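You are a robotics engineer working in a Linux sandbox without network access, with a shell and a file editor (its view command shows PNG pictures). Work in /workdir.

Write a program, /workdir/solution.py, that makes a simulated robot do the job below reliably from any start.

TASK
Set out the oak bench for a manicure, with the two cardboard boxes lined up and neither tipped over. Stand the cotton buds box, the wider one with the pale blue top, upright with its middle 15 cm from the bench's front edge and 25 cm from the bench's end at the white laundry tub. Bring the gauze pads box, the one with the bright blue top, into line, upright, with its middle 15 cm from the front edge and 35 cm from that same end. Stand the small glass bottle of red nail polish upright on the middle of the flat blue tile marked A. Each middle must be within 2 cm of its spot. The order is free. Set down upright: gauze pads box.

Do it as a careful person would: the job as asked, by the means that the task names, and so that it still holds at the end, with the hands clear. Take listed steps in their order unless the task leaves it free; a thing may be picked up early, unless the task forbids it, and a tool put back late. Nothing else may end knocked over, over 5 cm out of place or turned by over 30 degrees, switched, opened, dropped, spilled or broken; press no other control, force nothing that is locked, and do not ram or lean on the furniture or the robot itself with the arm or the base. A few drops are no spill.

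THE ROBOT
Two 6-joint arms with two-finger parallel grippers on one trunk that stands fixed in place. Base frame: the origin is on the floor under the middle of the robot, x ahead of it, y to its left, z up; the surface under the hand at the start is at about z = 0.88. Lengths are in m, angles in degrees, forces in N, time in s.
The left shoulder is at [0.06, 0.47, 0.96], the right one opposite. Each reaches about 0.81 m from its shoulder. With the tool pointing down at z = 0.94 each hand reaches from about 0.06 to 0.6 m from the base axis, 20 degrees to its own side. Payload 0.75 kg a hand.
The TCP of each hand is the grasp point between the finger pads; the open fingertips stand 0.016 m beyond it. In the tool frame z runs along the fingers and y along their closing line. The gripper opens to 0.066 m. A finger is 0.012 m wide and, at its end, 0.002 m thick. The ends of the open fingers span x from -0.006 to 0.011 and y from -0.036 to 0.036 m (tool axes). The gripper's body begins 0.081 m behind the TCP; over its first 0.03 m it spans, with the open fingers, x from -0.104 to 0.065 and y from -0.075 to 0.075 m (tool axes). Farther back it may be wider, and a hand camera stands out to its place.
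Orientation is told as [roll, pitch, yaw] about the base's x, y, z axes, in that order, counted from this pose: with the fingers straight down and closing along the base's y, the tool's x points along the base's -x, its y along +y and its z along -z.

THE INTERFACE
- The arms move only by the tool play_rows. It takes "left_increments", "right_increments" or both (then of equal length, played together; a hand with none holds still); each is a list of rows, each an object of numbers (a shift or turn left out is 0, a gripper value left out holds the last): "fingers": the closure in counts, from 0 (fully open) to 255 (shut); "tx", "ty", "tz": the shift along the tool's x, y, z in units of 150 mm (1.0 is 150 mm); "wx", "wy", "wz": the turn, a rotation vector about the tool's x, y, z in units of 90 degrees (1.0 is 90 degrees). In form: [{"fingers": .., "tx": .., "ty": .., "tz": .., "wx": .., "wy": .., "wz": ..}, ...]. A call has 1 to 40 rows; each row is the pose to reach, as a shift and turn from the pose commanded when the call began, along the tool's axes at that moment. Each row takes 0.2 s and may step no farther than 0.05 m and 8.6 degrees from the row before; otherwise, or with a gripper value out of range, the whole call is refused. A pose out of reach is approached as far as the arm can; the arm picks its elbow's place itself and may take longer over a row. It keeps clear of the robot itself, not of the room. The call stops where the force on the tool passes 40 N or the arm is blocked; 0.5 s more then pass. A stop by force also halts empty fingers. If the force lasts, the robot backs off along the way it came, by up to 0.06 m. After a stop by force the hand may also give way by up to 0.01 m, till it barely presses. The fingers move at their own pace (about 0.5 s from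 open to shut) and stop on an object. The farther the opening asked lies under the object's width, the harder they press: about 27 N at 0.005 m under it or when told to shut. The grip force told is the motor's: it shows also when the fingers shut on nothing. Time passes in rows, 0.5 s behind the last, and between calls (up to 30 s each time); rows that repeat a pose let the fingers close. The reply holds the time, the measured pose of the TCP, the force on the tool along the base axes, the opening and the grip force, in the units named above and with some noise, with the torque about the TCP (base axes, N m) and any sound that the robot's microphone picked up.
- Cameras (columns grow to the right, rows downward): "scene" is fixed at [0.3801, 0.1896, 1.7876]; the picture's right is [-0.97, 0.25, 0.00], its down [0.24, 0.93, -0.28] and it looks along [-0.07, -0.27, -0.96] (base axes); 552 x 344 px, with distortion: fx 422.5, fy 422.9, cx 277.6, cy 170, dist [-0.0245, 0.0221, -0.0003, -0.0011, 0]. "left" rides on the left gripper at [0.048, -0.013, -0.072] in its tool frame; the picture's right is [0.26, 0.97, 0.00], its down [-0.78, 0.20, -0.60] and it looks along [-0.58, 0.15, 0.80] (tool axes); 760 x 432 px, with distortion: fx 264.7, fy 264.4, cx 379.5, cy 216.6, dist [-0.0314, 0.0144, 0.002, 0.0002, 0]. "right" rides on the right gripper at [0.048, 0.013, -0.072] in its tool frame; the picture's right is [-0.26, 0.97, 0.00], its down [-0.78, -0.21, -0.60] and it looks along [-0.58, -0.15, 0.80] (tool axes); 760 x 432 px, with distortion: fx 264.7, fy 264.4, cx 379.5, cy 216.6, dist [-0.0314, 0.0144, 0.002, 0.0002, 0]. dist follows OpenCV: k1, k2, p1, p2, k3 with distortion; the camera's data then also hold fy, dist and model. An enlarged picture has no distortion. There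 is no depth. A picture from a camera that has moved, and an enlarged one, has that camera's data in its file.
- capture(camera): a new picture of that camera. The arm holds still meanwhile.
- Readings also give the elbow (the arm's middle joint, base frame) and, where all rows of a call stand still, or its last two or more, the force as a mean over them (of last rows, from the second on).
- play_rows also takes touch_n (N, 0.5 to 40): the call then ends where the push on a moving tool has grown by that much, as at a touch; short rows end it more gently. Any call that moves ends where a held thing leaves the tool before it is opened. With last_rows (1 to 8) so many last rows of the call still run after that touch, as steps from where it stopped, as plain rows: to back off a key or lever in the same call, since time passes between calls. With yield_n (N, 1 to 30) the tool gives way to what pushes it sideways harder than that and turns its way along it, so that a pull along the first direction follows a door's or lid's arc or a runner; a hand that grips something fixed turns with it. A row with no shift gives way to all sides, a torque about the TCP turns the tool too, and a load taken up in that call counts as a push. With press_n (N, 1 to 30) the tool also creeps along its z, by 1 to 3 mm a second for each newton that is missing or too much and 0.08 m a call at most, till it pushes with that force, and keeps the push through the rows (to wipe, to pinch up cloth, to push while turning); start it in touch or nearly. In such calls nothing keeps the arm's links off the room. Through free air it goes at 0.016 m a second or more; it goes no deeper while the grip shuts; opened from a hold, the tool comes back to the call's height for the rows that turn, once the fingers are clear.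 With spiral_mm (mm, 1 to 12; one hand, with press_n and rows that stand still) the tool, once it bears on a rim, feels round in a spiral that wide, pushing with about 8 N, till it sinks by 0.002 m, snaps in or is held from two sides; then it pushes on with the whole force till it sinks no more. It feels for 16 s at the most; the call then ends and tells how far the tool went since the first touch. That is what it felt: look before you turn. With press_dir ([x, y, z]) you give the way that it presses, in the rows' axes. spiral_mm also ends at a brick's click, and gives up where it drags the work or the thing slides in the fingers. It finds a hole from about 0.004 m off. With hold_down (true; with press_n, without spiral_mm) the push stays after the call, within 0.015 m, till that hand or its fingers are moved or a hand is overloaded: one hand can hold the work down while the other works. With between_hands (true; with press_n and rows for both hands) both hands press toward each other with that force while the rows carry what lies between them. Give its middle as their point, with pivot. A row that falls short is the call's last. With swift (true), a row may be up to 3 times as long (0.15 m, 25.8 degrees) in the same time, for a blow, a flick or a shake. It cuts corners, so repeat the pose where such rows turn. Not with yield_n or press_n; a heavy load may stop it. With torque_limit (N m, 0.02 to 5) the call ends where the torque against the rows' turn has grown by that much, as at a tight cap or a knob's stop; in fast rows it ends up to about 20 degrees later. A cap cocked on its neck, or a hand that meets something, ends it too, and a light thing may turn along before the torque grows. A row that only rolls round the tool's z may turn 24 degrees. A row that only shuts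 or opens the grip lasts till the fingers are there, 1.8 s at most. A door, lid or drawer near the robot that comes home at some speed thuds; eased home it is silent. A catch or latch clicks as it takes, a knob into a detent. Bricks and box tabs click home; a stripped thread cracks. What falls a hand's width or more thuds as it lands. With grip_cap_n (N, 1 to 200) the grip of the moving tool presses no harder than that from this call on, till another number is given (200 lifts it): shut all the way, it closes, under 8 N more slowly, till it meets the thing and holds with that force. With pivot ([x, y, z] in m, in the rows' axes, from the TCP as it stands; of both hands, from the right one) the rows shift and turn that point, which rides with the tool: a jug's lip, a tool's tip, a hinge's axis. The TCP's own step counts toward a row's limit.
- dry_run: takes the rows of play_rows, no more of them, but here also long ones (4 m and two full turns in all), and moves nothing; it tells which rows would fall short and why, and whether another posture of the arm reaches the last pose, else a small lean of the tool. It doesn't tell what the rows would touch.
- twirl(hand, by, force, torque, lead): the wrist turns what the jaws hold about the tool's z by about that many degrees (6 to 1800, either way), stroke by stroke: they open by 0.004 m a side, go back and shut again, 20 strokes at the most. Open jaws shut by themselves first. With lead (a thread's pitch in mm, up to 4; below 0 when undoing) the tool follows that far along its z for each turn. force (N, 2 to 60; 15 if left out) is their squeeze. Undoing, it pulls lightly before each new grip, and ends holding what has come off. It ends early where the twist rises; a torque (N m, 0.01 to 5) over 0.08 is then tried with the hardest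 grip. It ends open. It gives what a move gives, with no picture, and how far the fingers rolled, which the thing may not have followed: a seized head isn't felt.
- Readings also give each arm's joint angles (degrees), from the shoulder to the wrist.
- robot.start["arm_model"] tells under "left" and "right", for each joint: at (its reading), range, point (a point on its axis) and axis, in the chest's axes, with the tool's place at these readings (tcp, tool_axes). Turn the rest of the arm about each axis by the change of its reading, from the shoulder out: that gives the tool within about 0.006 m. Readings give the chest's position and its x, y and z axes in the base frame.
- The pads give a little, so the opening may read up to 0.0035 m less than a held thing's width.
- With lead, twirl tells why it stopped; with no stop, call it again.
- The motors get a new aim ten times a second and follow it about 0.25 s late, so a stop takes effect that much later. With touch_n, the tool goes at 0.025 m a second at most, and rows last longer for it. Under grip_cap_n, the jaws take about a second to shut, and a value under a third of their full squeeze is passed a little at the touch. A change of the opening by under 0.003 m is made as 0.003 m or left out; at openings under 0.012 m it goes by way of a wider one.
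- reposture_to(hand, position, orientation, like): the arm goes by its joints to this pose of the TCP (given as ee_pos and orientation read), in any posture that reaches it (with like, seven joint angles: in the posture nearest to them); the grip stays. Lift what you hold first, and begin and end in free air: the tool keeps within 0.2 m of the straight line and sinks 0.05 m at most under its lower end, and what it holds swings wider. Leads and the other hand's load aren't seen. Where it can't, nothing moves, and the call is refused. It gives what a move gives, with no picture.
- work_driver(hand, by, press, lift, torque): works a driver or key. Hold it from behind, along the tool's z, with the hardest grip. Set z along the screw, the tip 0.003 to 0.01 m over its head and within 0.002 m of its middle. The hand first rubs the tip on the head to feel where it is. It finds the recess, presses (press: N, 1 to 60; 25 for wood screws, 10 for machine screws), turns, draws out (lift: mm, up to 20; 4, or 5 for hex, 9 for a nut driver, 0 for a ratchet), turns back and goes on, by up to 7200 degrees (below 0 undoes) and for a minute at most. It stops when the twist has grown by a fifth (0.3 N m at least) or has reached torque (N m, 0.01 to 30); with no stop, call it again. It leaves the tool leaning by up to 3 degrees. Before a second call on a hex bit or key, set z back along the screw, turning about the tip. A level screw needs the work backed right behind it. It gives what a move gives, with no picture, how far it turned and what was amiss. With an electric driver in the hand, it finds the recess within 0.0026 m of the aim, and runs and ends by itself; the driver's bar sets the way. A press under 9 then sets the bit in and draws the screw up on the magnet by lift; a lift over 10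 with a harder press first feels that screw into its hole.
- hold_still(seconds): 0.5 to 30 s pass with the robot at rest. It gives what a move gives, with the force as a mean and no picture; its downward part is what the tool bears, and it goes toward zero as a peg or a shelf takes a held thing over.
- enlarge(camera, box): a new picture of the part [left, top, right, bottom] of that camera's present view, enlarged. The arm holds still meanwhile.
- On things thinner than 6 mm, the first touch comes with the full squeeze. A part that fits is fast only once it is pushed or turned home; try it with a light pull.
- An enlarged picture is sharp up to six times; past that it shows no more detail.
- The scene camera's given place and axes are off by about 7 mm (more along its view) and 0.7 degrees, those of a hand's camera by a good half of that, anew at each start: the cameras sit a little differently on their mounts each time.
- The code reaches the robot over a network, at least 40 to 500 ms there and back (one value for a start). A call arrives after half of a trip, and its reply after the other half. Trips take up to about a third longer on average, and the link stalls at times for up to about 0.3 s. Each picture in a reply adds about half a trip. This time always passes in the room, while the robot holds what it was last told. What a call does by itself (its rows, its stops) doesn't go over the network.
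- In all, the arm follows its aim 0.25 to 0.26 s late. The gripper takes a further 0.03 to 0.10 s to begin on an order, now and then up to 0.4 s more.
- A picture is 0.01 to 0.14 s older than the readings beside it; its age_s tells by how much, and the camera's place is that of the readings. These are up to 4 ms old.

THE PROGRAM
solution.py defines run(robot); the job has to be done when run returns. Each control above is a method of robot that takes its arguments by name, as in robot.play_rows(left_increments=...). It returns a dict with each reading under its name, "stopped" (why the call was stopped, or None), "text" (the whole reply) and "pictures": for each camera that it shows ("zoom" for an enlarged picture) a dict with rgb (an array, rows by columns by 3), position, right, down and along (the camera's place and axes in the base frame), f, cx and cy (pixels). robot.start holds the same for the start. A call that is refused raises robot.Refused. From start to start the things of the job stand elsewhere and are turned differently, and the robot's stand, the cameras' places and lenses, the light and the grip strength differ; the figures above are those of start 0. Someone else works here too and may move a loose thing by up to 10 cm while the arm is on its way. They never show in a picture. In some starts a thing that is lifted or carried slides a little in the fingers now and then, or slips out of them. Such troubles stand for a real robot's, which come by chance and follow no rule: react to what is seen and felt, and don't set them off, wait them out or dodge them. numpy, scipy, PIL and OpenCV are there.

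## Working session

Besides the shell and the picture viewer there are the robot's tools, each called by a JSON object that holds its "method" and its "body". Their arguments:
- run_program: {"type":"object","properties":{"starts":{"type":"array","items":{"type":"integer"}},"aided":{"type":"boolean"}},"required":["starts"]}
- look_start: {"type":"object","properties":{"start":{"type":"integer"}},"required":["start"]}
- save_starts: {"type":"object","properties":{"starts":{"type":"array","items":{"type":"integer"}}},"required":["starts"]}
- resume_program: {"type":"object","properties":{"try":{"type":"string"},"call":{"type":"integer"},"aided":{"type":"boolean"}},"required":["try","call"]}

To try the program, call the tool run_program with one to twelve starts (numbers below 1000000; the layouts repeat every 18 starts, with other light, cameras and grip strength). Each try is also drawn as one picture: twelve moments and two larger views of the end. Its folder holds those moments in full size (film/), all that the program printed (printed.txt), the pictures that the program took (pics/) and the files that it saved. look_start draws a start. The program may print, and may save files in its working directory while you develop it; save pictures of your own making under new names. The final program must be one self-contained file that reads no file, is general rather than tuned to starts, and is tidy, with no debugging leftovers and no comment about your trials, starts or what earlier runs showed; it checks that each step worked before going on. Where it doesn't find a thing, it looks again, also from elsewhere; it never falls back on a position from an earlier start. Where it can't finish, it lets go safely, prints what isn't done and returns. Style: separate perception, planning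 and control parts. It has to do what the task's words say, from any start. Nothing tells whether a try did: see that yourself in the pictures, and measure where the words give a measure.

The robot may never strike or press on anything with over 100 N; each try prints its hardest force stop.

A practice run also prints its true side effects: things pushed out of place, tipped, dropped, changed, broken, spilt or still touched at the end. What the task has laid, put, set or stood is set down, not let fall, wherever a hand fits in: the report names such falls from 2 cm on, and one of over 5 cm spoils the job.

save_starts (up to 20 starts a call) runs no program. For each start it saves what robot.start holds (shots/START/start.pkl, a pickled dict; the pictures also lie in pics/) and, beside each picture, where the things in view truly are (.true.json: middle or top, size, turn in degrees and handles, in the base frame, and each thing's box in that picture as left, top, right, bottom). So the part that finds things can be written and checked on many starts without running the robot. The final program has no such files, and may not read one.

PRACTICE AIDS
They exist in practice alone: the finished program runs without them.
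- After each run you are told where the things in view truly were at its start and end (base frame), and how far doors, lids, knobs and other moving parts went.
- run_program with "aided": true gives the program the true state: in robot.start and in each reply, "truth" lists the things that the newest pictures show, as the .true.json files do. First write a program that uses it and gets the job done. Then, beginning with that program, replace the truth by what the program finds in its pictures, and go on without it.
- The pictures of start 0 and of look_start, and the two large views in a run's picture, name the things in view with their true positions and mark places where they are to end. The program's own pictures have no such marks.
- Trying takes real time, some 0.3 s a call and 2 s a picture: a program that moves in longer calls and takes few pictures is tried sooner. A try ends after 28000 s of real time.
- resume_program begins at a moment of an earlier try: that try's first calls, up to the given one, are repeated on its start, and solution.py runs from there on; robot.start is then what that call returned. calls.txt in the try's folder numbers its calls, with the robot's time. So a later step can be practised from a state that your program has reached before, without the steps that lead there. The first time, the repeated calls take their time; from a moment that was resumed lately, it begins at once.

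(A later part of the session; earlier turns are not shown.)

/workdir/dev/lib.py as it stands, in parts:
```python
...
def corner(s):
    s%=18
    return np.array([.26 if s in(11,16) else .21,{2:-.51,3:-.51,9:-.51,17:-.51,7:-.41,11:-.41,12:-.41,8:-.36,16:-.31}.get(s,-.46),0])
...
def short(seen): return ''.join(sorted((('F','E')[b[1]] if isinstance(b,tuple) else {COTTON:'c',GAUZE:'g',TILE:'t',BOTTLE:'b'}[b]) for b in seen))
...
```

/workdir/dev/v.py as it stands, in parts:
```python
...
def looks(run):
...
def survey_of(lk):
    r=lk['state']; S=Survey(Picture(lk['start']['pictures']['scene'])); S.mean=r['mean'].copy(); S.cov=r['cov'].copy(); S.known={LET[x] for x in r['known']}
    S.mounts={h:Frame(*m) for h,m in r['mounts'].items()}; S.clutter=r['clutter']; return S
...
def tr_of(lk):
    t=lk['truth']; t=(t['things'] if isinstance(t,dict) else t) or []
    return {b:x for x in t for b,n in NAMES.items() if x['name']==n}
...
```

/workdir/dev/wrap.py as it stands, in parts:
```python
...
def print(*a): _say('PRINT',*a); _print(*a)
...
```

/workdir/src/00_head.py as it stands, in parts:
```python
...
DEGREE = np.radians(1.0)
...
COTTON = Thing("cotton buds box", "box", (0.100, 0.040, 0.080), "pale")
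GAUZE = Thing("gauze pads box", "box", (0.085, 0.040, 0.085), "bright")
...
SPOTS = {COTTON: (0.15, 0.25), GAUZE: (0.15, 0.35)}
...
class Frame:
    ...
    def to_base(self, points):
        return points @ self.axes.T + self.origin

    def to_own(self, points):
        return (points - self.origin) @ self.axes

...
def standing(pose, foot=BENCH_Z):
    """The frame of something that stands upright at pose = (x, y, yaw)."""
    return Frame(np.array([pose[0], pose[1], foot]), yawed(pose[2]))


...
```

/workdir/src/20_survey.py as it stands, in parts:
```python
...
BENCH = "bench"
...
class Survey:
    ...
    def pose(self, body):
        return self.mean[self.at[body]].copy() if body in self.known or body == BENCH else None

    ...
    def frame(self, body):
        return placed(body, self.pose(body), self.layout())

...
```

{"method": "run_program", "body": {"starts": [8,11,2,43,45,46,48,49,50,51], "aided": true}}

```text
start 8: the program ran to its end; ended at 172 s after 110 calls; force stops 0; side effects: none; picture: runs/010_start8/film.png
truly, at the start (base frame, m): cotton buds box middle [0.394, 0.146, 0.92], turned -90.0 degrees; oak bench top [0.55, 0.55, 0.88], turned -90.0 degrees; gauze pads box middle [0.351, 0.287, 0.922], turned -90.0 degrees; nail polish bottle middle [0.51, -0.05, 0.915], turned -90.0 degrees; bath letter tile middle [0.584, 0.069, 0.887], turned -74.0 degrees; lid middle [0.51, -0.05, 0.937], turned -90.0 degrees; baby bib middle [0.572, 0.223, 0.881], its own corners [[0.48, 0.128, 0.881], [0.647, 0.117, 0.881], [0.66, 0.313, 0.881], [0.493, 0.324, 0.881]], 100% lying open; washing sponge middle [0.565, 0.38, 0.897]; ultraviolet sanitiser start button middle [0.704, 0.248, 1.073], slid to -0.0 (shut 0.0,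 open 0.002); tablet tin lid middle [0.575, 0.48, 0.919], turned to -0.0 degrees (shut 0.0, open 125.0); ultraviolet sanitiser door middle [0.699, 0.308, 0.97], turned to 0.0 degrees (shut 0.0, open 110.0); tablet tin middle [0.575, 0.48, 0.897], turned -94.0 degrees; kettle switch middle [0.683, -0.227, 0.918], turned to 0.0 degrees (shut 0.0, open 14.0); label printer power button middle [0.732, 0.073, 0.936], slid to -0.0 (shut 0.0, open 0.002); label printer print button middle [0.732, 0.007, 0.936], slid to -0.0 (shut 0.0, open 0.002)
truly, at the end (base frame, m): cotton buds box middle [0.362, -0.118, 0.92], turned -90.0 degrees; oak bench top [0.55, 0.55, 0.88], turned -90.0 degrees; gauze pads box middle [0.364, -0.012, 0.922], turned -90.0 degrees; nail polish bottle middle [0.585, 0.071, 0.929], turned -79.0 degrees; bath letter tile middle [0.585, 0.068, 0.887], turned -74.0 degrees; tablet tin lid middle [0.575, 0.48, 0.919], turned to -0.0 degrees (shut 0.0, open 125.0); tablet tin middle [0.575, 0.48, 0.897], turned -94.0 degrees; bottle teat middle [0.52, 0.68, 0.898], turned -90.0 degrees; teething ring middle [0.565, 0.595, 0.887], turned -90.0 degrees; washing sponge middle [0.565, 0.38, 0.897]; lid middle [0.577, 0.77, 1.008], turned -30.0 degrees; baby dummy middle [0.595, 0.69, 0.898], turned -60.0 degrees; baby bottle middle [0.577, 0.77, 0.938], turned -30.0 degrees
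truly, parts that move: ultraviolet sanitiser start button slides from 0 (shut) to 2 (open) mm: -0 at the start, -0 to -0 on the way, -0 at the end; tablet tin lid turns from 0 (shut) to 125 (open) degrees: -0 at the start, -0 to -0 on the way, -0 at the end; ultraviolet sanitiser door turns from 0 (shut) to 110 (open) degrees: 0 at the start, 0 to 0 on the way, 0 at the end; kettle switch turns from 0 (shut) to 14 (open) degrees: 0 at the start, 0 to 0 on the way, 0 at the end; label printer power button slides from 0 (shut) to 2 (open) mm: -0 at the start, -0 to -0 on the way, -0 at the end; label printer print button slides from 0 (shut) to 2 (open) mm: -0 at the start, -0 to -0 on the way, -0 at the end; label tape cover turns from 0 (shut) to 105 (open) degrees: -0 at the start, -0 to -0 on the way, -0 at the end; kettle lid turns from 0 (shut) to 82 (open) degrees: -0 at the start, -0 to -0 on the way, -0 at the end

start 11: the program ran to its end; ended at 259 s after 145 calls; force stops 0; side effects: none; picture: runs/010_start11/film.png
truly, at the start (base frame, m): cotton buds box middle [0.448, 0.115, 0.92], turned -90.0 degrees; gauze pads box middle [0.439, 0.238, 0.922], turned -90.0 degrees; nail polish bottle middle [0.55, -0.1, 0.915], turned -90.0 degrees; bath letter tile middle [0.625, 0.024, 0.887], turned -52.0 degrees; lid middle [0.55, -0.1, 0.937], turned -90.0 degrees; baby bib middle [0.622, 0.173, 0.881], its own corners [[0.53, 0.078, 0.881], [0.697, 0.067, 0.881], [0.711, 0.263, 0.881], [0.543, 0.274, 0.881]], 100% lying open; washing sponge middle [0.615, 0.33, 0.897]; tablet tin lid middle [0.625, 0.43, 0.919], turned to -0.0 degrees (shut 0.0, open 125.0); tablet tin middle [0.625, 0.43, 0.897], turned -94.0 degrees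; ultraviolet sanitiser start button middle [0.754, 0.198, 1.073], slid to -0.0 (shut 0.0, open 0.002)
truly, at the end (base frame, m): cotton buds box middle [0.414, -0.162, 0.92], turned -89.0 degrees; gauze pads box middle [0.408, -0.058, 0.922], turned -91.0 degrees; nail polish bottle middle [0.628, 0.025, 0.929], turned -108.0 degrees; bath letter tile middle [0.625, 0.024, 0.887], turned -52.0 degrees; washing sponge middle [0.615, 0.33, 0.897]
truly, parts that move: tablet tin lid turns from 0 (shut) to 125 (open) degrees: -0 at the start, -0 to -0 on the way, -0 at the end; ultraviolet sanitiser start button slides from 0 (shut) to 2 (open) mm: -0 at the start, -0 to -0 on the way, -0 at the end; kettle switch turns from 0 (shut) to 14 (open) degrees: 0 at the start, 0 to 0 on the way, 0 at the end; label printer print button slides from 0 (shut) to 2 (open) mm: -0 at the start, -0 to -0 on the way, -0 at the end; label printer power button slides from 0 (shut) to 2 (open) mm: -0 at the start, -0 to -0 on the way, -0 at the end; kettle lid turns from 0 (shut) to 82 (open) degrees: -0 at the start, -0 to -0 on the way, -0 at the end; label tape cover turns from 0 (shut) to 105 (open) degrees: -0 at the start, -0 to -0 on the way, -0 at the end; ultraviolet sanitiser door turns from 0 (shut) to 110 (open) degrees: 0 at the start, 0 to 0 on the way, 0 at the end
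Setback: the nail polish bottle no longer shows where the fingers took it.
Setback: the cotton buds box no longer shows where the fingers took it.

start 2: the program ran to its end; ended at 166 s after 101 calls; force stops 0; side effects: none; picture: runs/010_start2/film.png
truly, at the start (base frame, m): cotton buds box middle [0.41, -0.022, 0.92], turned -90.0 degrees; oak bench top [0.55, 0.4, 0.88], turned -90.0 degrees; gauze pads box middle [0.352, 0.06, 0.922], turned -90.0 degrees; nail polish bottle middle [0.51, -0.222, 0.915], turned -90.0 degrees; bath letter tile middle [0.528, -0.11, 0.887], turned -36.0 degrees; lid middle [0.51, -0.222, 0.937], turned -90.0 degrees; kettle switch middle [0.683, -0.377, 0.918], turned to 0.0 degrees (shut 0.0, open 14.0); baby bib middle [0.572, 0.073, 0.881], its own corners [[0.48, -0.022, 0.881], [0.647, -0.033, 0.881], [0.66, 0.163, 0.881], [0.493, 0.174, 0.881]], 100% lying open; label printer print button middle [0.732, -0.143, 0.936], slid to -0.0 (shut 0.0, open 0.002); kettle lid middle [0.781, -0.325, 1.095], turned to -0.0 degrees (shut 0.0, open 82.0); kettle middle [0.78, -0.353, 0.994], turned -90.0 degrees; washing sponge middle [0.565, 0.23, 0.897]; label printer power button middle [0.732, -0.077, 0.936], slid to -0.0 (shut 0.0, open 0.002); kettle base middle [0.78, -0.322, 0.891], turned -90.0 degrees; label printer middle [0.738, -0.11, 0.911], turned -90.0 degrees; ultraviolet sanitiser start button middle [0.704, 0.098, 1.073], slid to -0.0 (shut 0.0, open 0.002)
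truly, at the end (base frame, m): cotton buds box middle [0.361, -0.263, 0.92], turned -89.0 degrees; oak bench top [0.55, 0.4, 0.88], turned -90.0 degrees; gauze pads box middle [0.361, -0.157, 0.922], turned -89.0 degrees; nail polish bottle middle [0.528, -0.109, 0.929], turned -81.0 degrees; bath letter tile middle [0.528, -0.11, 0.887], turned -36.0 degrees; lid middle [0.577, 0.62, 1.008], turned -30.0 degrees; baby bottle middle [0.577, 0.62, 0.938], turned -30.0 degrees; teething ring middle [0.565, 0.445, 0.887], turned -90.0 degrees; baby dummy middle [0.595, 0.54, 0.898], turned -60.0 degrees; tablet tin lid middle [0.575, 0.33, 0.919], turned to -0.0 degrees (shut 0.0, open 125.0); tablet tin middle [0.575, 0.33, 0.897], turned -94.0 degrees; lid middle [0.528, -0.109, 0.951], turned -81.0 degrees; washing sponge middle [0.565, 0.23, 0.897]
truly, parts that move: kettle switch turns from 0 (shut) to 14 (open) degrees: 0 at the start, 0 to 0 on the way, 0 at the end; label printer print button slides from 0 (shut) to 2 (open) mm: -0 at the start, -0 to -0 on the way, -0 at the end; kettle lid turns from 0 (shut) to 82 (open) degrees: -0 at the start, -0 to -0 on the way, -0 at the end; label printer power button slides from 0 (shut) to 2 (open) mm: -0 at the start, -0 to -0 on the way, -0 at the end; ultraviolet sanitiser start button slides from 0 (shut) to 2 (open) mm: -0 at the start, -0 to -0 on the way, -0 at the end; tablet tin lid turns from 0 (shut) to 125 (open) degrees: -0 at the start, -0 to -0 on the way, -0 at the end; label tape cover turns from 0 (shut) to 105 (open) degrees: -0 at the start, -0 to -0 on the way, -0 at the end; ultraviolet sanitiser door turns from 0 (shut) to 110 (open) degrees: 0 at the start, 0 to 0 on the way, 0 at the end
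Setback: the cotton buds box no longer shows where the fingers took it.
Setback: the gauze pads box no longer shows where the fingers took it.

start 43: the program ran to its end; ended at 208 s after 105 calls; force stops 0; side effects: none; picture: runs/010_start43/film.png
truly, at the start (base frame, m): cotton buds box middle [0.394, 0.091, 0.92], turned -90.0 degrees; oak bench top [0.55, 0.5, 0.88], turned -90.0 degrees; gauze pads box middle [0.384, 0.231, 0.922], turned -90.0 degrees; nail polish bottle middle [0.494, -0.1, 0.915], turned -90.0 degrees; bath letter tile middle [0.493, -0.016, 0.887], turned -43.0 degrees; lid middle [0.494, -0.1, 0.937], turned -90.0 degrees; baby bib middle [0.572, 0.173, 0.881], its own corners [[0.48, 0.078, 0.881], [0.647, 0.067, 0.881], [0.66, 0.263, 0.881], [0.493, 0.274, 0.881]], 100% lying open; washing sponge middle [0.565, 0.33, 0.897]; ultraviolet sanitiser start button middle [0.704, 0.198, 1.073], slid to -0.0 (shut 0.0, open 0.002); ultraviolet sanitiser door middle [0.699, 0.258, 0.97], turned to 0.0 degrees (shut 0.0, open 110.0); tablet tin lid middle [0.575, 0.43, 0.919], turned to -0.0 degrees (shut 0.0, open 125.0); tablet tin middle [0.575, 0.43, 0.897], turned -94.0 degrees; kettle switch middle [0.683, -0.277, 0.918], turned to 0.0 degrees (shut 0.0, open 14.0); label printer print button middle [0.732, -0.043, 0.936], slid to -0.0 (shut 0.0, open 0.002); label printer power button middle [0.732, 0.023, 0.936], slid to -0.0 (shut 0.0, open 0.002)
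truly, at the end (base frame, m): cotton buds box middle [0.36, -0.168, 0.92], turned -89.0 degrees; oak bench top [0.55, 0.5, 0.88], turned -90.0 degrees; gauze pads box middle [0.363, -0.056, 0.922], turned -90.0 degrees; nail polish bottle middle [0.491, -0.016, 0.929], turned -84.0 degrees; bath letter tile middle [0.493, -0.016, 0.887], turned -43.0 degrees; bottle teat middle [0.52, 0.63, 0.898], turned -90.0 degrees; tablet tin lid middle [0.575, 0.43, 0.919], turned to -0.0 degrees (shut 0.0, open 125.0); teething ring middle [0.565, 0.545, 0.887], turned -90.0 degrees; tablet tin middle [0.575, 0.43, 0.897], turned -94.0 degrees; lid middle [0.577, 0.72, 1.008], turned -30.0 degrees; washing sponge middle [0.565, 0.33, 0.897]; baby dummy middle [0.595, 0.64, 0.898], turned -60.0 degrees; baby bottle middle [0.577, 0.72, 0.938], turned -30.0 degrees; baby bottle middle [0.565, 0.8, 0.938], turned -50.0 degrees
truly, parts that move: ultraviolet sanitiser start button slides from 0 (shut) to 2 (open) mm: -0 at the start, -0 to -0 on the way, -0 at the end; ultraviolet sanitiser door turns from 0 (shut) to 110 (open) degrees: 0 at the start, 0 to 0 on the way, 0 at the end; tablet tin lid turns from 0 (shut) to 125 (open) degrees: -0 at the start, -0 to -0 on the way, -0 at the end; kettle switch turns from 0 (shut) to 14 (open) degrees: 0 at the start, 0 to 0 on the way, 0 at the end; label printer print button slides from 0 (shut) to 2 (open) mm: -0 at the start, -0 to -0 on the way, -0 at the end; label printer power button slides from 0 (shut) to 2 (open) mm: -0 at the start, -0 to -0 on the way, -0 at the end; label tape cover turns from 0 (shut) to 105 (open) degrees: -0 at the start, -0 to -0 on the way, -0 at the end; kettle lid turns from 0 (shut) to 82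 (open) degrees: -0 at the start, -0 to -0 on the way, -0 at the end
Setback: the gauze pads box no longer shows where the fingers took it.

start 45: the program ran to its end; ended at 138 s after 91 calls; force stops 0; side effects: none; picture: runs/010_start45/film.png
truly, at the start (base frame, m): cotton buds box middle [0.392, -0.018, 0.92], turned -90.0 degrees; gauze pads box middle [0.354, 0.107, 0.922], turned -90.0 degrees; nail polish bottle middle [0.51, -0.2, 0.915], turned -90.0 degrees; bath letter tile middle [0.586, -0.14, 0.887], turned -145.0 degrees; lid middle [0.565, 0.7, 1.008], turned -50.0 degrees; lid middle [0.577, 0.62, 1.008], turned -30.0 degrees; lid middle [0.51, -0.2, 0.937], turned -90.0 degrees; baby bottle middle [0.565, 0.7, 0.938], turned -50.0 degrees; baby bottle middle [0.577, 0.62, 0.938], turned -30.0 degrees; bottle teat middle [0.52, 0.53, 0.898], turned -90.0 degrees; baby bottle middle [0.577, 0.79, 0.938], turned -70.0 degrees; baby dummy middle [0.595, 0.54, 0.898], turned -60.0 degrees; baby muslin middle [0.361, 0.899, 0.881], its own corners [[0.195, 1.046, 0.88], [0.214, 0.744, 0.883], [0.517, 0.757, 0.881], [0.499, 1.059, 0.882]], 100% lying open; teething ring middle [0.565, 0.445, 0.887], turned -90.0 degrees; baby bottle middle [0.565, 0.87, 0.938], turned -90.0 degrees; tablet tin lid middle [0.575, 0.33, 0.919], turned to -0.0 degrees (shut 0.0, open 125.0)
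truly, at the end (base frame, m): cotton buds box middle [0.361, -0.265, 0.92], turned -89.0 degrees; gauze pads box middle [0.362, -0.157, 0.922], turned -91.0 degrees; nail polish bottle middle [0.588, -0.139, 0.929], turned -90.0 degrees; bath letter tile middle [0.586, -0.14, 0.887], turned -145.0 degrees; tablet tin lid middle [0.575, 0.33, 0.919], turned to -0.0 degrees (shut 0.0, open 125.0); tablet tin middle [0.575, 0.33, 0.897], turned -94.0 degrees; washing sponge middle [0.565, 0.23, 0.897]
truly, parts that move: tablet tin lid turns from 0 (shut) to 125 (open) degrees: -0 at the start, -0 to -0 on the way, -0 at the end; kettle switch turns from 0 (shut) to 14 (open) degrees: 0 at the start, 0 to 0 on the way, 0 at the end; label printer print button slides from 0 (shut) to 2 (open) mm: -0 at the start, -0 to -0 on the way, -0 at the end; label printer power button slides from 0 (shut) to 2 (open) mm: -0 at the start, -0 to -0 on the way, -0 at the end; kettle lid turns from 0 (shut) to 82 (open) degrees: -0 at the start, -0 to -0 on the way, -0 at the end; label tape cover turns from 0 (shut) to 105 (open) degrees: -0 at the start, -0 to -0 on the way, -0 at the end; ultraviolet sanitiser start button slides from 0 (shut) to 2 (open) mm: -0 at the start, -0 to -0 on the way, -0 at the end; ultraviolet sanitiser door turns from 0 (shut) to 110 (open) degrees: 0 at the start, 0 to 0 on the way, 0 at the end

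start 46: the program ran to its end; ended at 121 s after 89 calls; force stops 0; side effects: none; picture: runs/010_start46/film.png
truly, at the start (base frame, m): cotton buds box middle [0.429, 0.04, 0.92], turned -90.0 degrees; oak bench top [0.55, 0.45, 0.88], turned -90.0 degrees; gauze pads box middle [0.377, 0.174, 0.922], turned -90.0 degrees; nail polish bottle middle [0.51, -0.17, 0.915], turned -90.0 degrees; bath letter tile middle [0.554, -0.044, 0.887], turned 53.0 degrees; lid middle [0.51, -0.17, 0.937], turned -90.0 degrees; baby bib middle [0.572, 0.123, 0.881], its own corners [[0.48, 0.028, 0.881], [0.647, 0.017, 0.881], [0.66, 0.213, 0.881], [0.493, 0.224, 0.881]], 100% lying open; washing sponge middle [0.565, 0.28, 0.897]; ultraviolet sanitiser door middle [0.699, 0.208, 0.97], turned to 0.0 degrees (shut 0.0, open 110.0); tablet tin lid middle [0.575, 0.38, 0.919], turned to -0.0 degrees (shut 0.0, open 125.0); tablet tin middle [0.575, 0.38, 0.897], turned -94.0 degrees; label printer power button middle [0.732, -0.027, 0.936], slid to -0.0 (shut 0.0, open 0.002); label printer print button middle [0.732, -0.093, 0.936], slid to -0.0 (shut 0.0, open 0.002)
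truly, at the end (base frame, m): cotton buds box middle [0.364, -0.217, 0.92], turned -91.0 degrees; oak bench top [0.55, 0.45, 0.88], turned -90.0 degrees; gauze pads box middle [0.363, -0.11, 0.922], turned -91.0 degrees; nail polish bottle middle [0.553, -0.044, 0.929], turned -68.0 degrees; bath letter tile middle [0.555, -0.043, 0.887], turned 52.0 degrees; bottle teat middle [0.52, 0.58, 0.898], turned -90.0 degrees; teething ring middle [0.565, 0.495, 0.887], turned -90.0 degrees; tablet tin lid middle [0.575, 0.38, 0.919], turned to -0.0 degrees (shut 0.0, open 125.0); tablet tin middle [0.575, 0.38, 0.897], turned -94.0 degrees; baby dummy middle [0.595, 0.59, 0.898], turned -60.0 degrees; washing sponge middle [0.565, 0.28, 0.897]
truly, parts that move: ultraviolet sanitiser door turns from 0 (shut) to 110 (open) degrees: 0 at the start, 0 to 0 on the way, 0 at the end; tablet tin lid turns from 0 (shut) to 125 (open) degrees: -0 at the start, -0 to -0 on the way, -0 at the end; label printer power button slides from 0 (shut) to 2 (open) mm: -0 at the start, -0 to -0 on the way, -0 at the end; label printer print button slides from 0 (shut) to 2 (open) mm: -0 at the start, -0 to -0 on the way, -0 at the end; kettle switch turns from 0 (shut) to 14 (open) degrees: 0 at the start, 0 to 0 on the way, 0 at the end; label tape cover turns from 0 (shut) to 105 (open) degrees: -0 at the start, -0 to -0 on the way, -0 at the end; kettle lid turns from 0 (shut) to 82 (open) degrees: -0 at the start, -0 to -0 on the way, -0 at the end; ultraviolet sanitiser start button slides from 0 (shut) to 2 (open) mm: -0 at the start, -0 to -0 on the way, -0 at the end

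start 48: the program ran to its end; ended at 161 s after 83 calls; force stops 0; side effects: none; picture: runs/010_start48/film.png
truly, at the start (base frame, m): cotton buds box middle [0.403, 0.081, 0.92], turned -90.0 degrees; oak bench top [0.55, 0.5, 0.88], turned -90.0 degrees; gauze pads box middle [0.389, 0.2, 0.922], turned -90.0 degrees; nail polish bottle middle [0.51, -0.122, 0.915], turned -90.0 degrees; bath letter tile middle [0.493, 0.012, 0.887], turned 137.0 degrees; lid middle [0.51, -0.122, 0.937], turned -90.0 degrees; baby bib middle [0.572, 0.173, 0.881], its own corners [[0.48, 0.078, 0.881], [0.647, 0.067, 0.881], [0.66, 0.263, 0.881], [0.493, 0.274, 0.881]], 100% lying open; kettle switch middle [0.683, -0.277, 0.918], turned to 0.0 degrees (shut 0.0, open 14.0); label printer print button middle [0.732, -0.043, 0.936], slid to -0.0 (shut 0.0, open 0.002); washing sponge middle [0.565, 0.33, 0.897]; label printer power button middle [0.732, 0.023, 0.936], slid to -0.0 (shut 0.0, open 0.002)
truly, at the end (base frame, m): cotton buds box middle [0.36, -0.165, 0.92], turned -90.0 degrees; oak bench top [0.55, 0.5, 0.88], turned -90.0 degrees; gauze pads box middle [0.363, -0.059, 0.922], turned -89.0 degrees; nail polish bottle middle [0.492, 0.014, 0.929], turned -79.0 degrees; bath letter tile middle [0.493, 0.012, 0.887], turned 137.0 degrees; bottle teat middle [0.52, 0.63, 0.898], turned -90.0 degrees; tablet tin lid middle [0.575, 0.43, 0.919], turned to -0.0 degrees (shut 0.0, open 125.0); teething ring middle [0.565, 0.545, 0.887], turned -90.0 degrees; tablet tin middle [0.575, 0.43, 0.897], turned -94.0 degrees; washing sponge middle [0.565, 0.33, 0.897]; baby dummy middle [0.595, 0.64, 0.898], turned -60.0 degrees
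truly, parts that move: kettle switch turns from 0 (shut) to 14 (open) degrees: 0 at the start, 0 to 0 on the way, 0 at the end; label printer print button slides from 0 (shut) to 2 (open) mm: -0 at the start, -0 to -0 on the way, -0 at the end; label printer power button slides from 0 (shut) to 2 (open) mm: -0 at the start, -0 to -0 on the way, -0 at the end; tablet tin lid turns from 0 (shut) to 125 (open) degrees: -0 at the start, -0 to -0 on the way, -0 at the end; label tape cover turns from 0 (shut) to 105 (open) degrees: -0 at the start, -0 to -0 on the way, -0 at the end; kettle lid turns from 0 (shut) to 82 (open) degrees: -0 at the start, -0 to -0 on the way, -0 at the end; ultraviolet sanitiser start button slides from 0 (shut) to 2 (open) mm: -0 at the start, -0 to -0 on the way, -0 at the end; ultraviolet sanitiser door turns from 0 (shut) to 110 (open) degrees: 0 at the start, 0 to 0 on the way, 0 at the end

start 49: the program ran to its end; ended at 178 s after 114 calls; force stops 0; side effects: none; picture: runs/010_start49/film.png
truly, at the start (base frame, m): cotton buds box middle [0.417, 0.029, 0.92], turned -90.0 degrees; gauze pads box middle [0.357, 0.171, 0.922], turned -90.0 degrees; nail polish bottle middle [0.51, -0.169, 0.915], turned -90.0 degrees; bath letter tile middle [0.558, -0.037, 0.887], turned 26.0 degrees; lid middle [0.51, -0.169, 0.937], turned -90.0 degrees; baby bib middle [0.572, 0.123, 0.881], its own corners [[0.48, 0.028, 0.881], [0.647, 0.017, 0.881], [0.66, 0.213, 0.881], [0.493, 0.224, 0.881]], 100% lying open; washing sponge middle [0.565, 0.28, 0.897]; tablet tin lid middle [0.575, 0.38, 0.919], turned to -0.0 degrees (shut 0.0, open 125.0); ultraviolet sanitiser door middle [0.699, 0.208, 0.97], turned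 to 0.0 degrees (shut 0.0, open 110.0); tablet tin middle [0.575, 0.38, 0.897], turned -94.0 degrees; kettle switch middle [0.683, -0.327, 0.918], turned to 0.0 degrees (shut 0.0, open 14.0); label printer power button middle [0.732, -0.027, 0.936], slid to -0.0 (shut 0.0, open 0.002); label printer print button middle [0.732, -0.093, 0.936], slid to -0.0 (shut 0.0, open 0.002)
truly, at the end (base frame, m): cotton buds box middle [0.358, -0.218, 0.92], turned -90.0 degrees; gauze pads box middle [0.362, -0.114, 0.922], turned -91.0 degrees; nail polish bottle middle [0.557, -0.038, 0.929], turned -97.0 degrees; bath letter tile middle [0.558, -0.037, 0.887], turned 26.0 degrees; tablet tin lid middle [0.575, 0.38, 0.919], turned to -0.0 degrees (shut 0.0, open 125.0); tablet tin middle [0.575, 0.38, 0.897], turned -94.0 degrees; washing sponge middle [0.565, 0.28, 0.897]
truly, parts that move: tablet tin lid turns from 0 (shut) to 125 (open) degrees: -0 at the start, -0 to -0 on the way, -0 at the end; ultraviolet sanitiser door turns from 0 (shut) to 110 (open) degrees: 0 at the start, 0 to 0 on the way, 0 at the end; kettle switch turns from 0 (shut) to 14 (open) degrees: 0 at the start, 0 to 0 on the way, 0 at the end; label printer power button slides from 0 (shut) to 2 (open) mm: -0 at the start, -0 to -0 on the way, -0 at the end; label printer print button slides from 0 (shut) to 2 (open) mm: -0 at the start, -0 to -0 on the way, -0 at the end; kettle lid turns from 0 (shut) to 82 (open) degrees: -0 at the start, -0 to -0 on the way, -0 at the end; label tape cover turns from 0 (shut) to 105 (open) degrees: -0 at the start, -0 to -0 on the way, -0 at the end; ultraviolet sanitiser start button slides from 0 (shut) to 2 (open) mm: -0 at the start, -0 to -0 on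 the way, -0 at the end
Setback: the cotton buds box does not show in front of the hand.
Setback: the cotton buds box no longer shows where the fingers took it.

start 50: the program ran to its end; ended at 149 s after 100 calls; force stops 0; side effects: none; picture: runs/010_start50/film.png
truly, at the start (base frame, m): cotton buds box middle [0.408, 0.029, 0.92], turned -90.0 degrees; gauze pads box middle [0.351, 0.098, 0.922], turned -90.0 degrees; nail polish bottle middle [0.526, -0.15, 0.915], turned -90.0 degrees; bath letter tile middle [0.557, -0.053, 0.887], turned -148.0 degrees; lid middle [0.577, 0.67, 1.008], turned -30.0 degrees; lid middle [0.565, 0.75, 1.008], turned -50.0 degrees; bottle teat middle [0.52, 0.58, 0.898], turned -90.0 degrees; baby bottle middle [0.577, 0.67, 0.938], turned -30.0 degrees; baby bottle middle [0.565, 0.75, 0.938], turned -50.0 degrees; lid middle [0.526, -0.15, 0.937], turned -90.0 degrees; baby dummy middle [0.595, 0.59, 0.898], turned -60.0 degrees; baby bottle middle [0.577, 0.84, 0.938], turned -70.0 degrees; baby muslin middle [0.361, 0.949, 0.881], its own corners [[0.195, 1.096, 0.88], [0.214, 0.794, 0.883], [0.517, 0.807, 0.881], [0.499, 1.109, 0.882]], 100% lying open; baby bottle middle [0.565, 0.92, 0.938], turned -90.0 degrees; tablet tin lid middle [0.575, 0.38, 0.919], turned to -0.0 degrees (shut 0.0, open 125.0); tablet tin middle [0.575, 0.38, 0.897], turned -94.0 degrees
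truly, at the end (base frame, m): cotton buds box middle [0.361, -0.206, 0.92], turned -92.0 degrees; gauze pads box middle [0.361, -0.096, 0.922], turned -92.0 degrees; nail polish bottle middle [0.559, -0.052, 0.929], turned -89.0 degrees; bath letter tile middle [0.557, -0.053, 0.887], turned -149.0 degrees; washing sponge middle [0.565, 0.28, 0.897]
truly, parts that move: tablet tin lid turns from 0 (shut) to 125 (open) degrees: -0 at the start, -0 to -0 on the way, -0 at the end; kettle switch turns from 0 (shut) to 14 (open) degrees: 0 at the start, 0 to 0 on the way, 0 at the end; label printer print button slides from 0 (shut) to 2 (open) mm: -0 at the start, -0 to -0 on the way, -0 at the end; label printer power button slides from 0 (shut) to 2 (open) mm: -0 at the start, -0 to -0 on the way, -0 at the end; kettle lid turns from 0 (shut) to 82 (open) degrees: -0 at the start, -0 to -0 on the way, -0 at the end; label tape cover turns from 0 (shut) to 105 (open) degrees: -0 at the start, -0 to -0 on the way, -0 at the end; ultraviolet sanitiser start button slides from 0 (shut) to 2 (open) mm: -0 at the start, -0 to -0 on the way, -0 at the end; ultraviolet sanitiser door turns from 0 (shut) to 110 (open) degrees: 0 at the start, 0 to 0 on the way, 0 at the end
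Setback: the nail polish bottle no longer shows where the fingers took it.

start 51: the program ran to its end; ended at 143 s after 93 calls; force stops 0; side effects: none; picture: runs/010_start51/film.png
truly, at the start (base frame, m): cotton buds box middle [0.421, 0.046, 0.92], turned -90.0 degrees; gauze pads box middle [0.374, 0.182, 0.922], turned -90.0 degrees; nail polish bottle middle [0.51, -0.131, 0.915], turned -90.0 degrees; bath letter tile middle [0.528, -0.055, 0.887], turned 101.0 degrees; lid middle [0.51, -0.131, 0.937], turned -90.0 degrees; baby bib middle [0.572, 0.123, 0.881], its own corners [[0.48, 0.028, 0.881], [0.647, 0.017, 0.881], [0.66, 0.213, 0.881], [0.493, 0.224, 0.881]], 100% lying open; washing sponge middle [0.565, 0.28, 0.897]; ultraviolet sanitiser start button middle [0.704, 0.148, 1.073], slid to -0.0 (shut 0.0, open 0.002); ultraviolet sanitiser door middle [0.699, 0.208, 0.97], turned to 0.0 degrees (shut 0.0, open 110.0); tablet tin lid middle [0.575, 0.38, 0.919], turned to -0.0 degrees (shut 0.0, open 125.0); tablet tin middle [0.575, 0.38, 0.897], turned -94.0 degrees; label printer power button middle [0.732, -0.027, 0.936], slid to -0.0 (shut 0.0, open 0.002); kettle switch middle [0.683, -0.327, 0.918], turned to 0.0 degrees (shut 0.0, open 14.0); label printer print button middle [0.732, -0.093, 0.936], slid to -0.0 (shut 0.0, open 0.002)
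truly, at the end (base frame, m): cotton buds box middle [0.357, -0.207, 0.92], turned -90.0 degrees; gauze pads box middle [0.365, -0.099, 0.922], turned -90.0 degrees; nail polish bottle middle [0.528, -0.055, 0.929], turned -86.0 degrees; bath letter tile middle [0.529, -0.054, 0.887], turned 101.0 degrees; washing sponge middle [0.565, 0.28, 0.897]
truly, parts that move: ultraviolet sanitiser start button slides from 0 (shut) to 2 (open) mm: -0 at the start, -0 to -0 on the way, -0 at the end; ultraviolet sanitiser door turns from 0 (shut) to 110 (open) degrees: 0 at the start, 0 to 0 on the way, 0 at the end; tablet tin lid turns from 0 (shut) to 125 (open) degrees: -0 at the start, -0 to -0 on the way, -0 at the end; label printer power button slides from 0 (shut) to 2 (open) mm: -0 at the start, -0 to -0 on the way, -0 at the end; kettle switch turns from 0 (shut) to 14 (open) degrees: 0 at the start, 0 to 0 on the way, 0 at the end; label printer print button slides from 0 (shut) to 2 (open) mm: -0 at the start, -0 to -0 on the way, -0 at the end; label tape cover turns from 0 (shut) to 105 (open) degrees: -0 at the start, -0 to -0 on the way, -0 at the end; kettle lid turns from 0 (shut) to 82 (open) degrees: -0 at the start, -0 to -0 on the way, -0 at the end
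```

```bash
cd /workdir/dev && cat > ev.py <<'EOF'
# python ev.py PREFIX : bench estimate error per run, holds and setbacks
from v import *
import re,os
for run in sorted(map(os.path.basename,sum((glob.glob(f'/workdir/runs/{p}*') for p in sys.argv[1:]),[]))):
    s=int(run.split('start')[1]); LK=looks(run); c=corner(s); out=[]
    for i in (2,4,len(LK)//2,len(LK)-1):
        S=survey_of(LK[i]); b=S.pose(BENCH); g=standing(b).to_base(np.array([.15,.3,0]))[:2]-c[:2]-[.15,.3]
        out.append(f"({g[0]*1e3:.0f},{g[1]*1e3:.0f})")
    e=[lk['state']['source'][0] for lk in LK if 'E' in lk['state']['seen']]
    print(run,'goal err',*out,'E seen s/l/r',[e.count(k) for k in 'slr'],'looks',len(LK))
EOF
python ev.py 009 010; cd ../runs; for r in 010_start{11,2,43,49,50}; do echo $r; grep -B3 -A12 PRINT $r/trace.txt | grep -v '^  look\|err' | cut -c1-135 | grep -v 'SURVEY\|PLAN'| awk '/HOLD|PRINT|SET_DOWN|CLEAR/{print} /#/{print $1,$2,$4,$6,$7,$8,$12,$13,$14,$15}' ; done
```

```text
009_start11 goal err (1,0) (1,-0) (-1,-2) (-2,-3) E seen s/l/r [25, 10, 10] looks 65
009_start16 goal err (-0,-3) (2,-2) (2,-2) (3,-1) E seen s/l/r [17, 8, 1] looks 42
009_start2 goal err (-0,-5) (-1,-4) (-0,-6) (1,-3) E seen s/l/r [0, 0, 1] looks 34
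009_start3 goal err (-2,-2) (-2,-3) (-3,-5) (-0,-4) E seen s/l/r [14, 2, 1] looks 39
009_start4 goal err (-3,2) (-2,0) (-2,-2) (-1,-1) E seen s/l/r [12, 2, 1] looks 38
009_start8 goal err (7,-1) (4,-6) (3,-7) (3,-8) E seen s/l/r [25, 14, 4] looks 61
010_start11 goal err (1,0) (1,0) (-1,-2) (-1,-3) E seen s/l/r [22, 15, 7] looks 67
010_start2 goal err (-0,-4) (-0,-6) (-0,-5) (1,-2) E seen s/l/r [0, 0, 1] looks 46
010_start43 goal err (-0,-5) (-0,-7) (1,-8) (3,-3) E seen s/l/r [15, 3, 1] looks 51
010_start45 goal err (-2,1) (-3,-1) (-1,-4) (0,-0) E seen s/l/r [12, 1, 3] looks 46
010_start46 goal err (-3,-7) (-2,-6) (-0,-5) (0,-4) E seen s/l/r [14, 1, 1] looks 45
010_start48 goal err (1,1) (2,-1) (2,-3) (1,-2) E seen s/l/r [13, 1, 1] looks 40
010_start49 goal err (1,1) (-2,-3) (0,-8) (0,-9) E seen s/l/r [17, 1, 1] looks 54
010_start50 goal err (5,13) (5,11) (0,12) (1,8) E seen s/l/r [14, 2, 1] looks 46
010_start51 goal err (-3,0) (-3,2) (-2,6) (-1,6) E seen s/l/r [13, 2, 3] looks 47
010_start8 goal err (7,-1) (5,-5) (4,-8) (3,-7) E seen s/l/r [18, 11, 1] looks 56
010_start11
  HOLD [-2.0, 0.5, 30.7] [0.6, 0.5, 0.1]
PRINT Setback: the nail polish bottle no longer shows where the fingers took it.
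CLEAR_HANDS
SET_DOWN
#19 play n5 p[0.5305, -0.0993, 0.9645] F[21.7, 17.6, 2.7] w0.0179
#20 play n2 p[0.5303, -0.0992, 0.9646] F[19.3, 15.3, 1.6] w0.0659
#21 play n10 p[0.4997, -0.1276, 1.0577] F[-1.1, -0.8, -9.9] w0.0659
#22 play n16 p[0.2801, -0.4202, 1.1189] F[11.6, 2.4, 8.4] w0.0659
  HOLD [0.8, -0.3, 21.1] [-0.2, 0.3, 1.0]
PRINT Setback: the cotton buds box no longer shows where the fingers took it.
CLEAR_HANDS
SET_DOWN
#67 play n5 p[0.385, 0.0362, 0.9513] F[-13.7, 15.5, -2.0] w0.039
#68 play n2 p[0.385, 0.0357, 0.9514] F[-4.5, 3.8, 2.1] w0.0659
#69 play n10 p[0.3816, 0.0625, 1.05] F[-0.7, 0.5, -8.2] w0.0659
#70 play n19 p[0.2996, 0.4985, 1.1199] F[-5.1, -2.5, -8.1] w0.0659
010_start2
  HOLD [0.4, 0.1, 11.1] [-0.7, 2.0, 0.2]
PRINT Setback: the cotton buds box no longer shows where the fingers took it.
CLEAR_HANDS
SET_DOWN
#49 play n5 p[0.3866, -0.2207, 0.9546] F[1.2, -1.5, 6.0] w0.0392
  HOLD [0.4, 0.1, 11.2] [-0.5, 2.2, 0.2]
#51 play n6 p[0.389, -0.2198, 0.9475] F[3.3, -1.7, 11.9] w0.0392
#52 play n2 p[0.389, -0.2197, 0.9475] F[0.7, -0.6, -0.3] w0.066
#53 play n10 p[0.3892, -0.2587, 1.0413] F[-0.8, 1.1, -10.4] w0.066
  HOLD [1.2, 0.1, 9.2] [0.1, 7.0, -0.3]
PRINT Setback: the gauze pads box no longer shows where the fingers took it.
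CLEAR_HANDS
SET_DOWN
#94 play n5 p[0.3638, -0.1523, 0.9642] F[-12.3, -10.4, -1.6] w0.0389
  HOLD [1.2, 0.1, 9.2] [0.1, 6.9, -0.3]
#96 play n2 p[0.3625, -0.1498, 0.9646] F[-12.8, -8.7, -4.6] w0.0389
#97 play n8 p[0.3629, -0.1511, 0.952] F[2.4, 2.0, 9.1] w0.0389
#98 play n2 p[0.363, -0.1509, 0.952] F[4.7, 4.0, 3.2] w0.066
#99 play n10 p[0.3668, -0.1851, 1.0513] F[-0.3, 0.7, -9.8] w0.066
010_start43
  HOLD [-1.9, -0.2, 16.5] [0.3, 0.4, 0.3]
PRINT Setback: the gauze pads box no longer shows where the fingers took it.
CLEAR_HANDS
SET_DOWN
#70 play n5 p[0.3849, 0.2305, 0.9622] F[12.4, -4.3, 3.9] w0.0389
#71 play n2 p[0.3843, 0.2307, 0.9612] F[8.8, -1.3, 0.2] w0.0658
#72 play n10 p[0.3832, 0.2844, 1.0466] F[1.1, -1.1, -8.1] w0.0658
#73 play n19 p[0.2989, 0.5, 1.1201] F[-8.6, -2.3, -8.9] w0.0658
010_start49
PRINT Setback: the cotton buds box does not show in front of the hand.
CLEAR_HANDS
#38 play n10 p[0.4172, -0.0522, 1.0744] F[0.4, 1.2, -8.9] w0.0655
#39 play n20 p[0.2816, -0.4193, 1.1198] F[10.4, 3.7, 6.4] w0.0655
#41 play n20 p[0.3312, 0.0271, 1.031] F[2.6, 2.2, 7.2] w0.0655
  HOLD [1.6, 0.1, 7.0] [-0.2, 5.0, 0.3]
PRINT Setback: the cotton buds box no longer shows where the fingers took it.
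CLEAR_HANDS
SET_DOWN
#60 play n5 p[0.3575, -0.1637, 0.9509] F[-11.2, -9.1, -3.8] w0.0389
  HOLD [1.6, 0.0, 7.0] [-0.4, 4.9, 0.3]
#62 play n6 p[0.359, -0.1615, 0.9452] F[-1.0, -2.3, 7.6] w0.0389
#63 play n6 p[0.3599, -0.1613, 0.9446] F[2.3, 0.2, 12.0] w0.0389
#64 play n2 p[0.3599, -0.1612, 0.9445] F[-0.4, 0.0, -0.1] w0.0658
#65 play n10 p[0.3559, -0.1997, 1.037] F[0.1, 1.5, -8.7] w0.0658
010_start50
  HOLD [-0.2, -0.0, 20.2] [-0.4, 0.1, 0.0]
PRINT Setback: the nail polish bottle no longer shows where the fingers took it.
CLEAR_HANDS
SET_DOWN
#18 play n5 p[0.5211, -0.141, 0.9539] F[3.2, 1.5, 9.8] w0.0178
#19 play n2 p[0.5217, -0.1409, 0.9546] F[6.2, 5.2, 3.0] w0.0661
#20 play n10 p[0.4715, -0.173, 1.0329] F[13.7, 9.4, 0.5] w0.0661
#21 play n15 p[0.2775, -0.4185, 1.1186] F[2.3, 1.5, -7.6] w0.0661
```

```bash
cd /workdir/dev && cat > ev2.py <<'EOF'
from v import *
import os
for run in sorted(map(os.path.basename,sum((glob.glob(f'/workdir/runs/{p}*') for p in sys.argv[1:]),[]))):
    s=int(run.split('start')[1]); LK=looks(run); c=corner(s); S=survey_of(LK[-1]); T={}
    for lk in LK: T.update(tr_of(lk))
    B=standing(S.pose(BENCH)); txt=''
    for t in (COTTON,GAUZE):
        est=B.to_own(S.frame(t).origin)[:2]-SPOTS[t]; tru=np.array(T[t]['centre'][:2])-c[:2]-SPOTS[t]
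        txt+=f" {short([t])} est{est*1e3} true{tru*1e3}"
    print(run,txt,'yaw',round(S.pose(BENCH)[2]/DEGREE,1),'cam',LK[0]['data']['position'])
EOF
python ev2.py 009 010 | sed 's/  */ /g'; python v.py 010_start50 2 45 44 43
```

```text
009_start11 c est[-0.4 -6.5] true[-1. -6.] g est[-1.2 1.6] true[-2. 1.] yaw -0.5 cam [0.5 0.2 1.8]
009_start16 c est[ 2.5 -1.9] true[ 1. -2.] g est[ 4.9 -3.7] true[ 4. -5.] yaw 0.8 cam [0.2 0.1 1.8]
009_start2 c est[ 2.9 -3.9] true[ 1. -2.] g est[2.9 3.5] true[1. 4.] yaw 0.6 cam [ 0.3 -0.1 1.8]
009_start3 c est[ 2.4 -1.4] true[ 1. -3.] g est[8.2 6.1] true[7. 3.] yaw 0.1 cam [ 0.6 -0.2 2.1]
009_start4 c est[ 0.1 -5.4] true[-1. -5.] g est[-1.7 -2.6] true[-2. -3.] yaw -0.4 cam [0.3 0.1 1.8]
009_start8 c est[ 1.7 -6.1] true[ 4. -7.] g est[ 0.8 -1.9] true[ 3. -5.] yaw -0.1 cam [-0. 0. 2.1]
010_start11 c est[ 4.9 -2.3] true[ 4. -2.] g est[-1.6 2.2] true[-2. 2.] yaw -0.4 cam [0.5 0.2 1.8]
010_start2 c est[ 1.9 -4.6] true[ 1. -3.] g est[2.5 1.8] true[1. 3.] yaw 0.5 cam [ 0.3 -0.1 1.8]
010_start43 c est[ 0.8 -11.9] true[ 0. -8.] g est[4.5 3.5] true[3. 4.] yaw 0.2 cam [ 0.4 -0.1 2.1]
010_start45 c est[ 0.5 -5.3] true[ 1. -5.] g est[1.8 3.2] true[2. 3.] yaw 0.0 cam [0.4 0.4 1.9]
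010_start46 c est[ 5.6 -5.5] true[ 4. -7.] g est[4.4 2.4] true[3. 0.] yaw 0.5 cam [ 0.5 -0. 1.8]
010_start48 c est[ 0.8 -6.1] true[ 0. -5.] g est[4.1 2. ] true[3. 1.] yaw 0.5 cam [ 0.5 -0.1 1.8]
010_start49 c est[-0.9 -4.3] true[-2. -8.] g est[4.2 0.8] true[ 2. -4.] yaw -0.0 cam [0.4 0.1 1.8]
010_start50 c est[2.2 2.5] true[1. 4.] g est[ 2. 11.8] true[ 1. 14.] yaw -0.6 cam [0.5 0.5 1.9]
010_start51 c est[-2.4 -0.3] true[-3. 3.] g est[5.5 8.9] true[ 5. 11.] yaw 0.2 cam [0.3 0.3 1.8]
010_start8 c est[-0. -6.6] true[ 2. -8.] g est[1.6 0.3] true[ 4. -2.] yaw 0.0 cam [-0. 0. 2.1]
2 {}
45 {'c': ([0.361, -0.206, 0.92], -92.0), 'g': ([0.361, -0.096, 0.922], -92.0), 'b': ([0.559, -0.052, 0.929], -89.0), 't': ([0.557, -0.053, 0.887], -149.0)}
44 {'c': ([0.361, -0.206, 0.92], -92.0), 'g': ([0.356, -0.096, 0.93], -97.0), 'b': ([0.559, -0.052, 0.929], -89.0), 't': ([0.557, -0.053, 0.887], -149.0)}
43 {'c': ([0.361, -0.206, 0.92], -92.0), 'g': ([0.359, -0.095, 0.939], -91.0), 'b': ([0.559, -0.052, 0.929], -89.0), 't': ([0.557, -0.053, 0.887], -149.0)}
```

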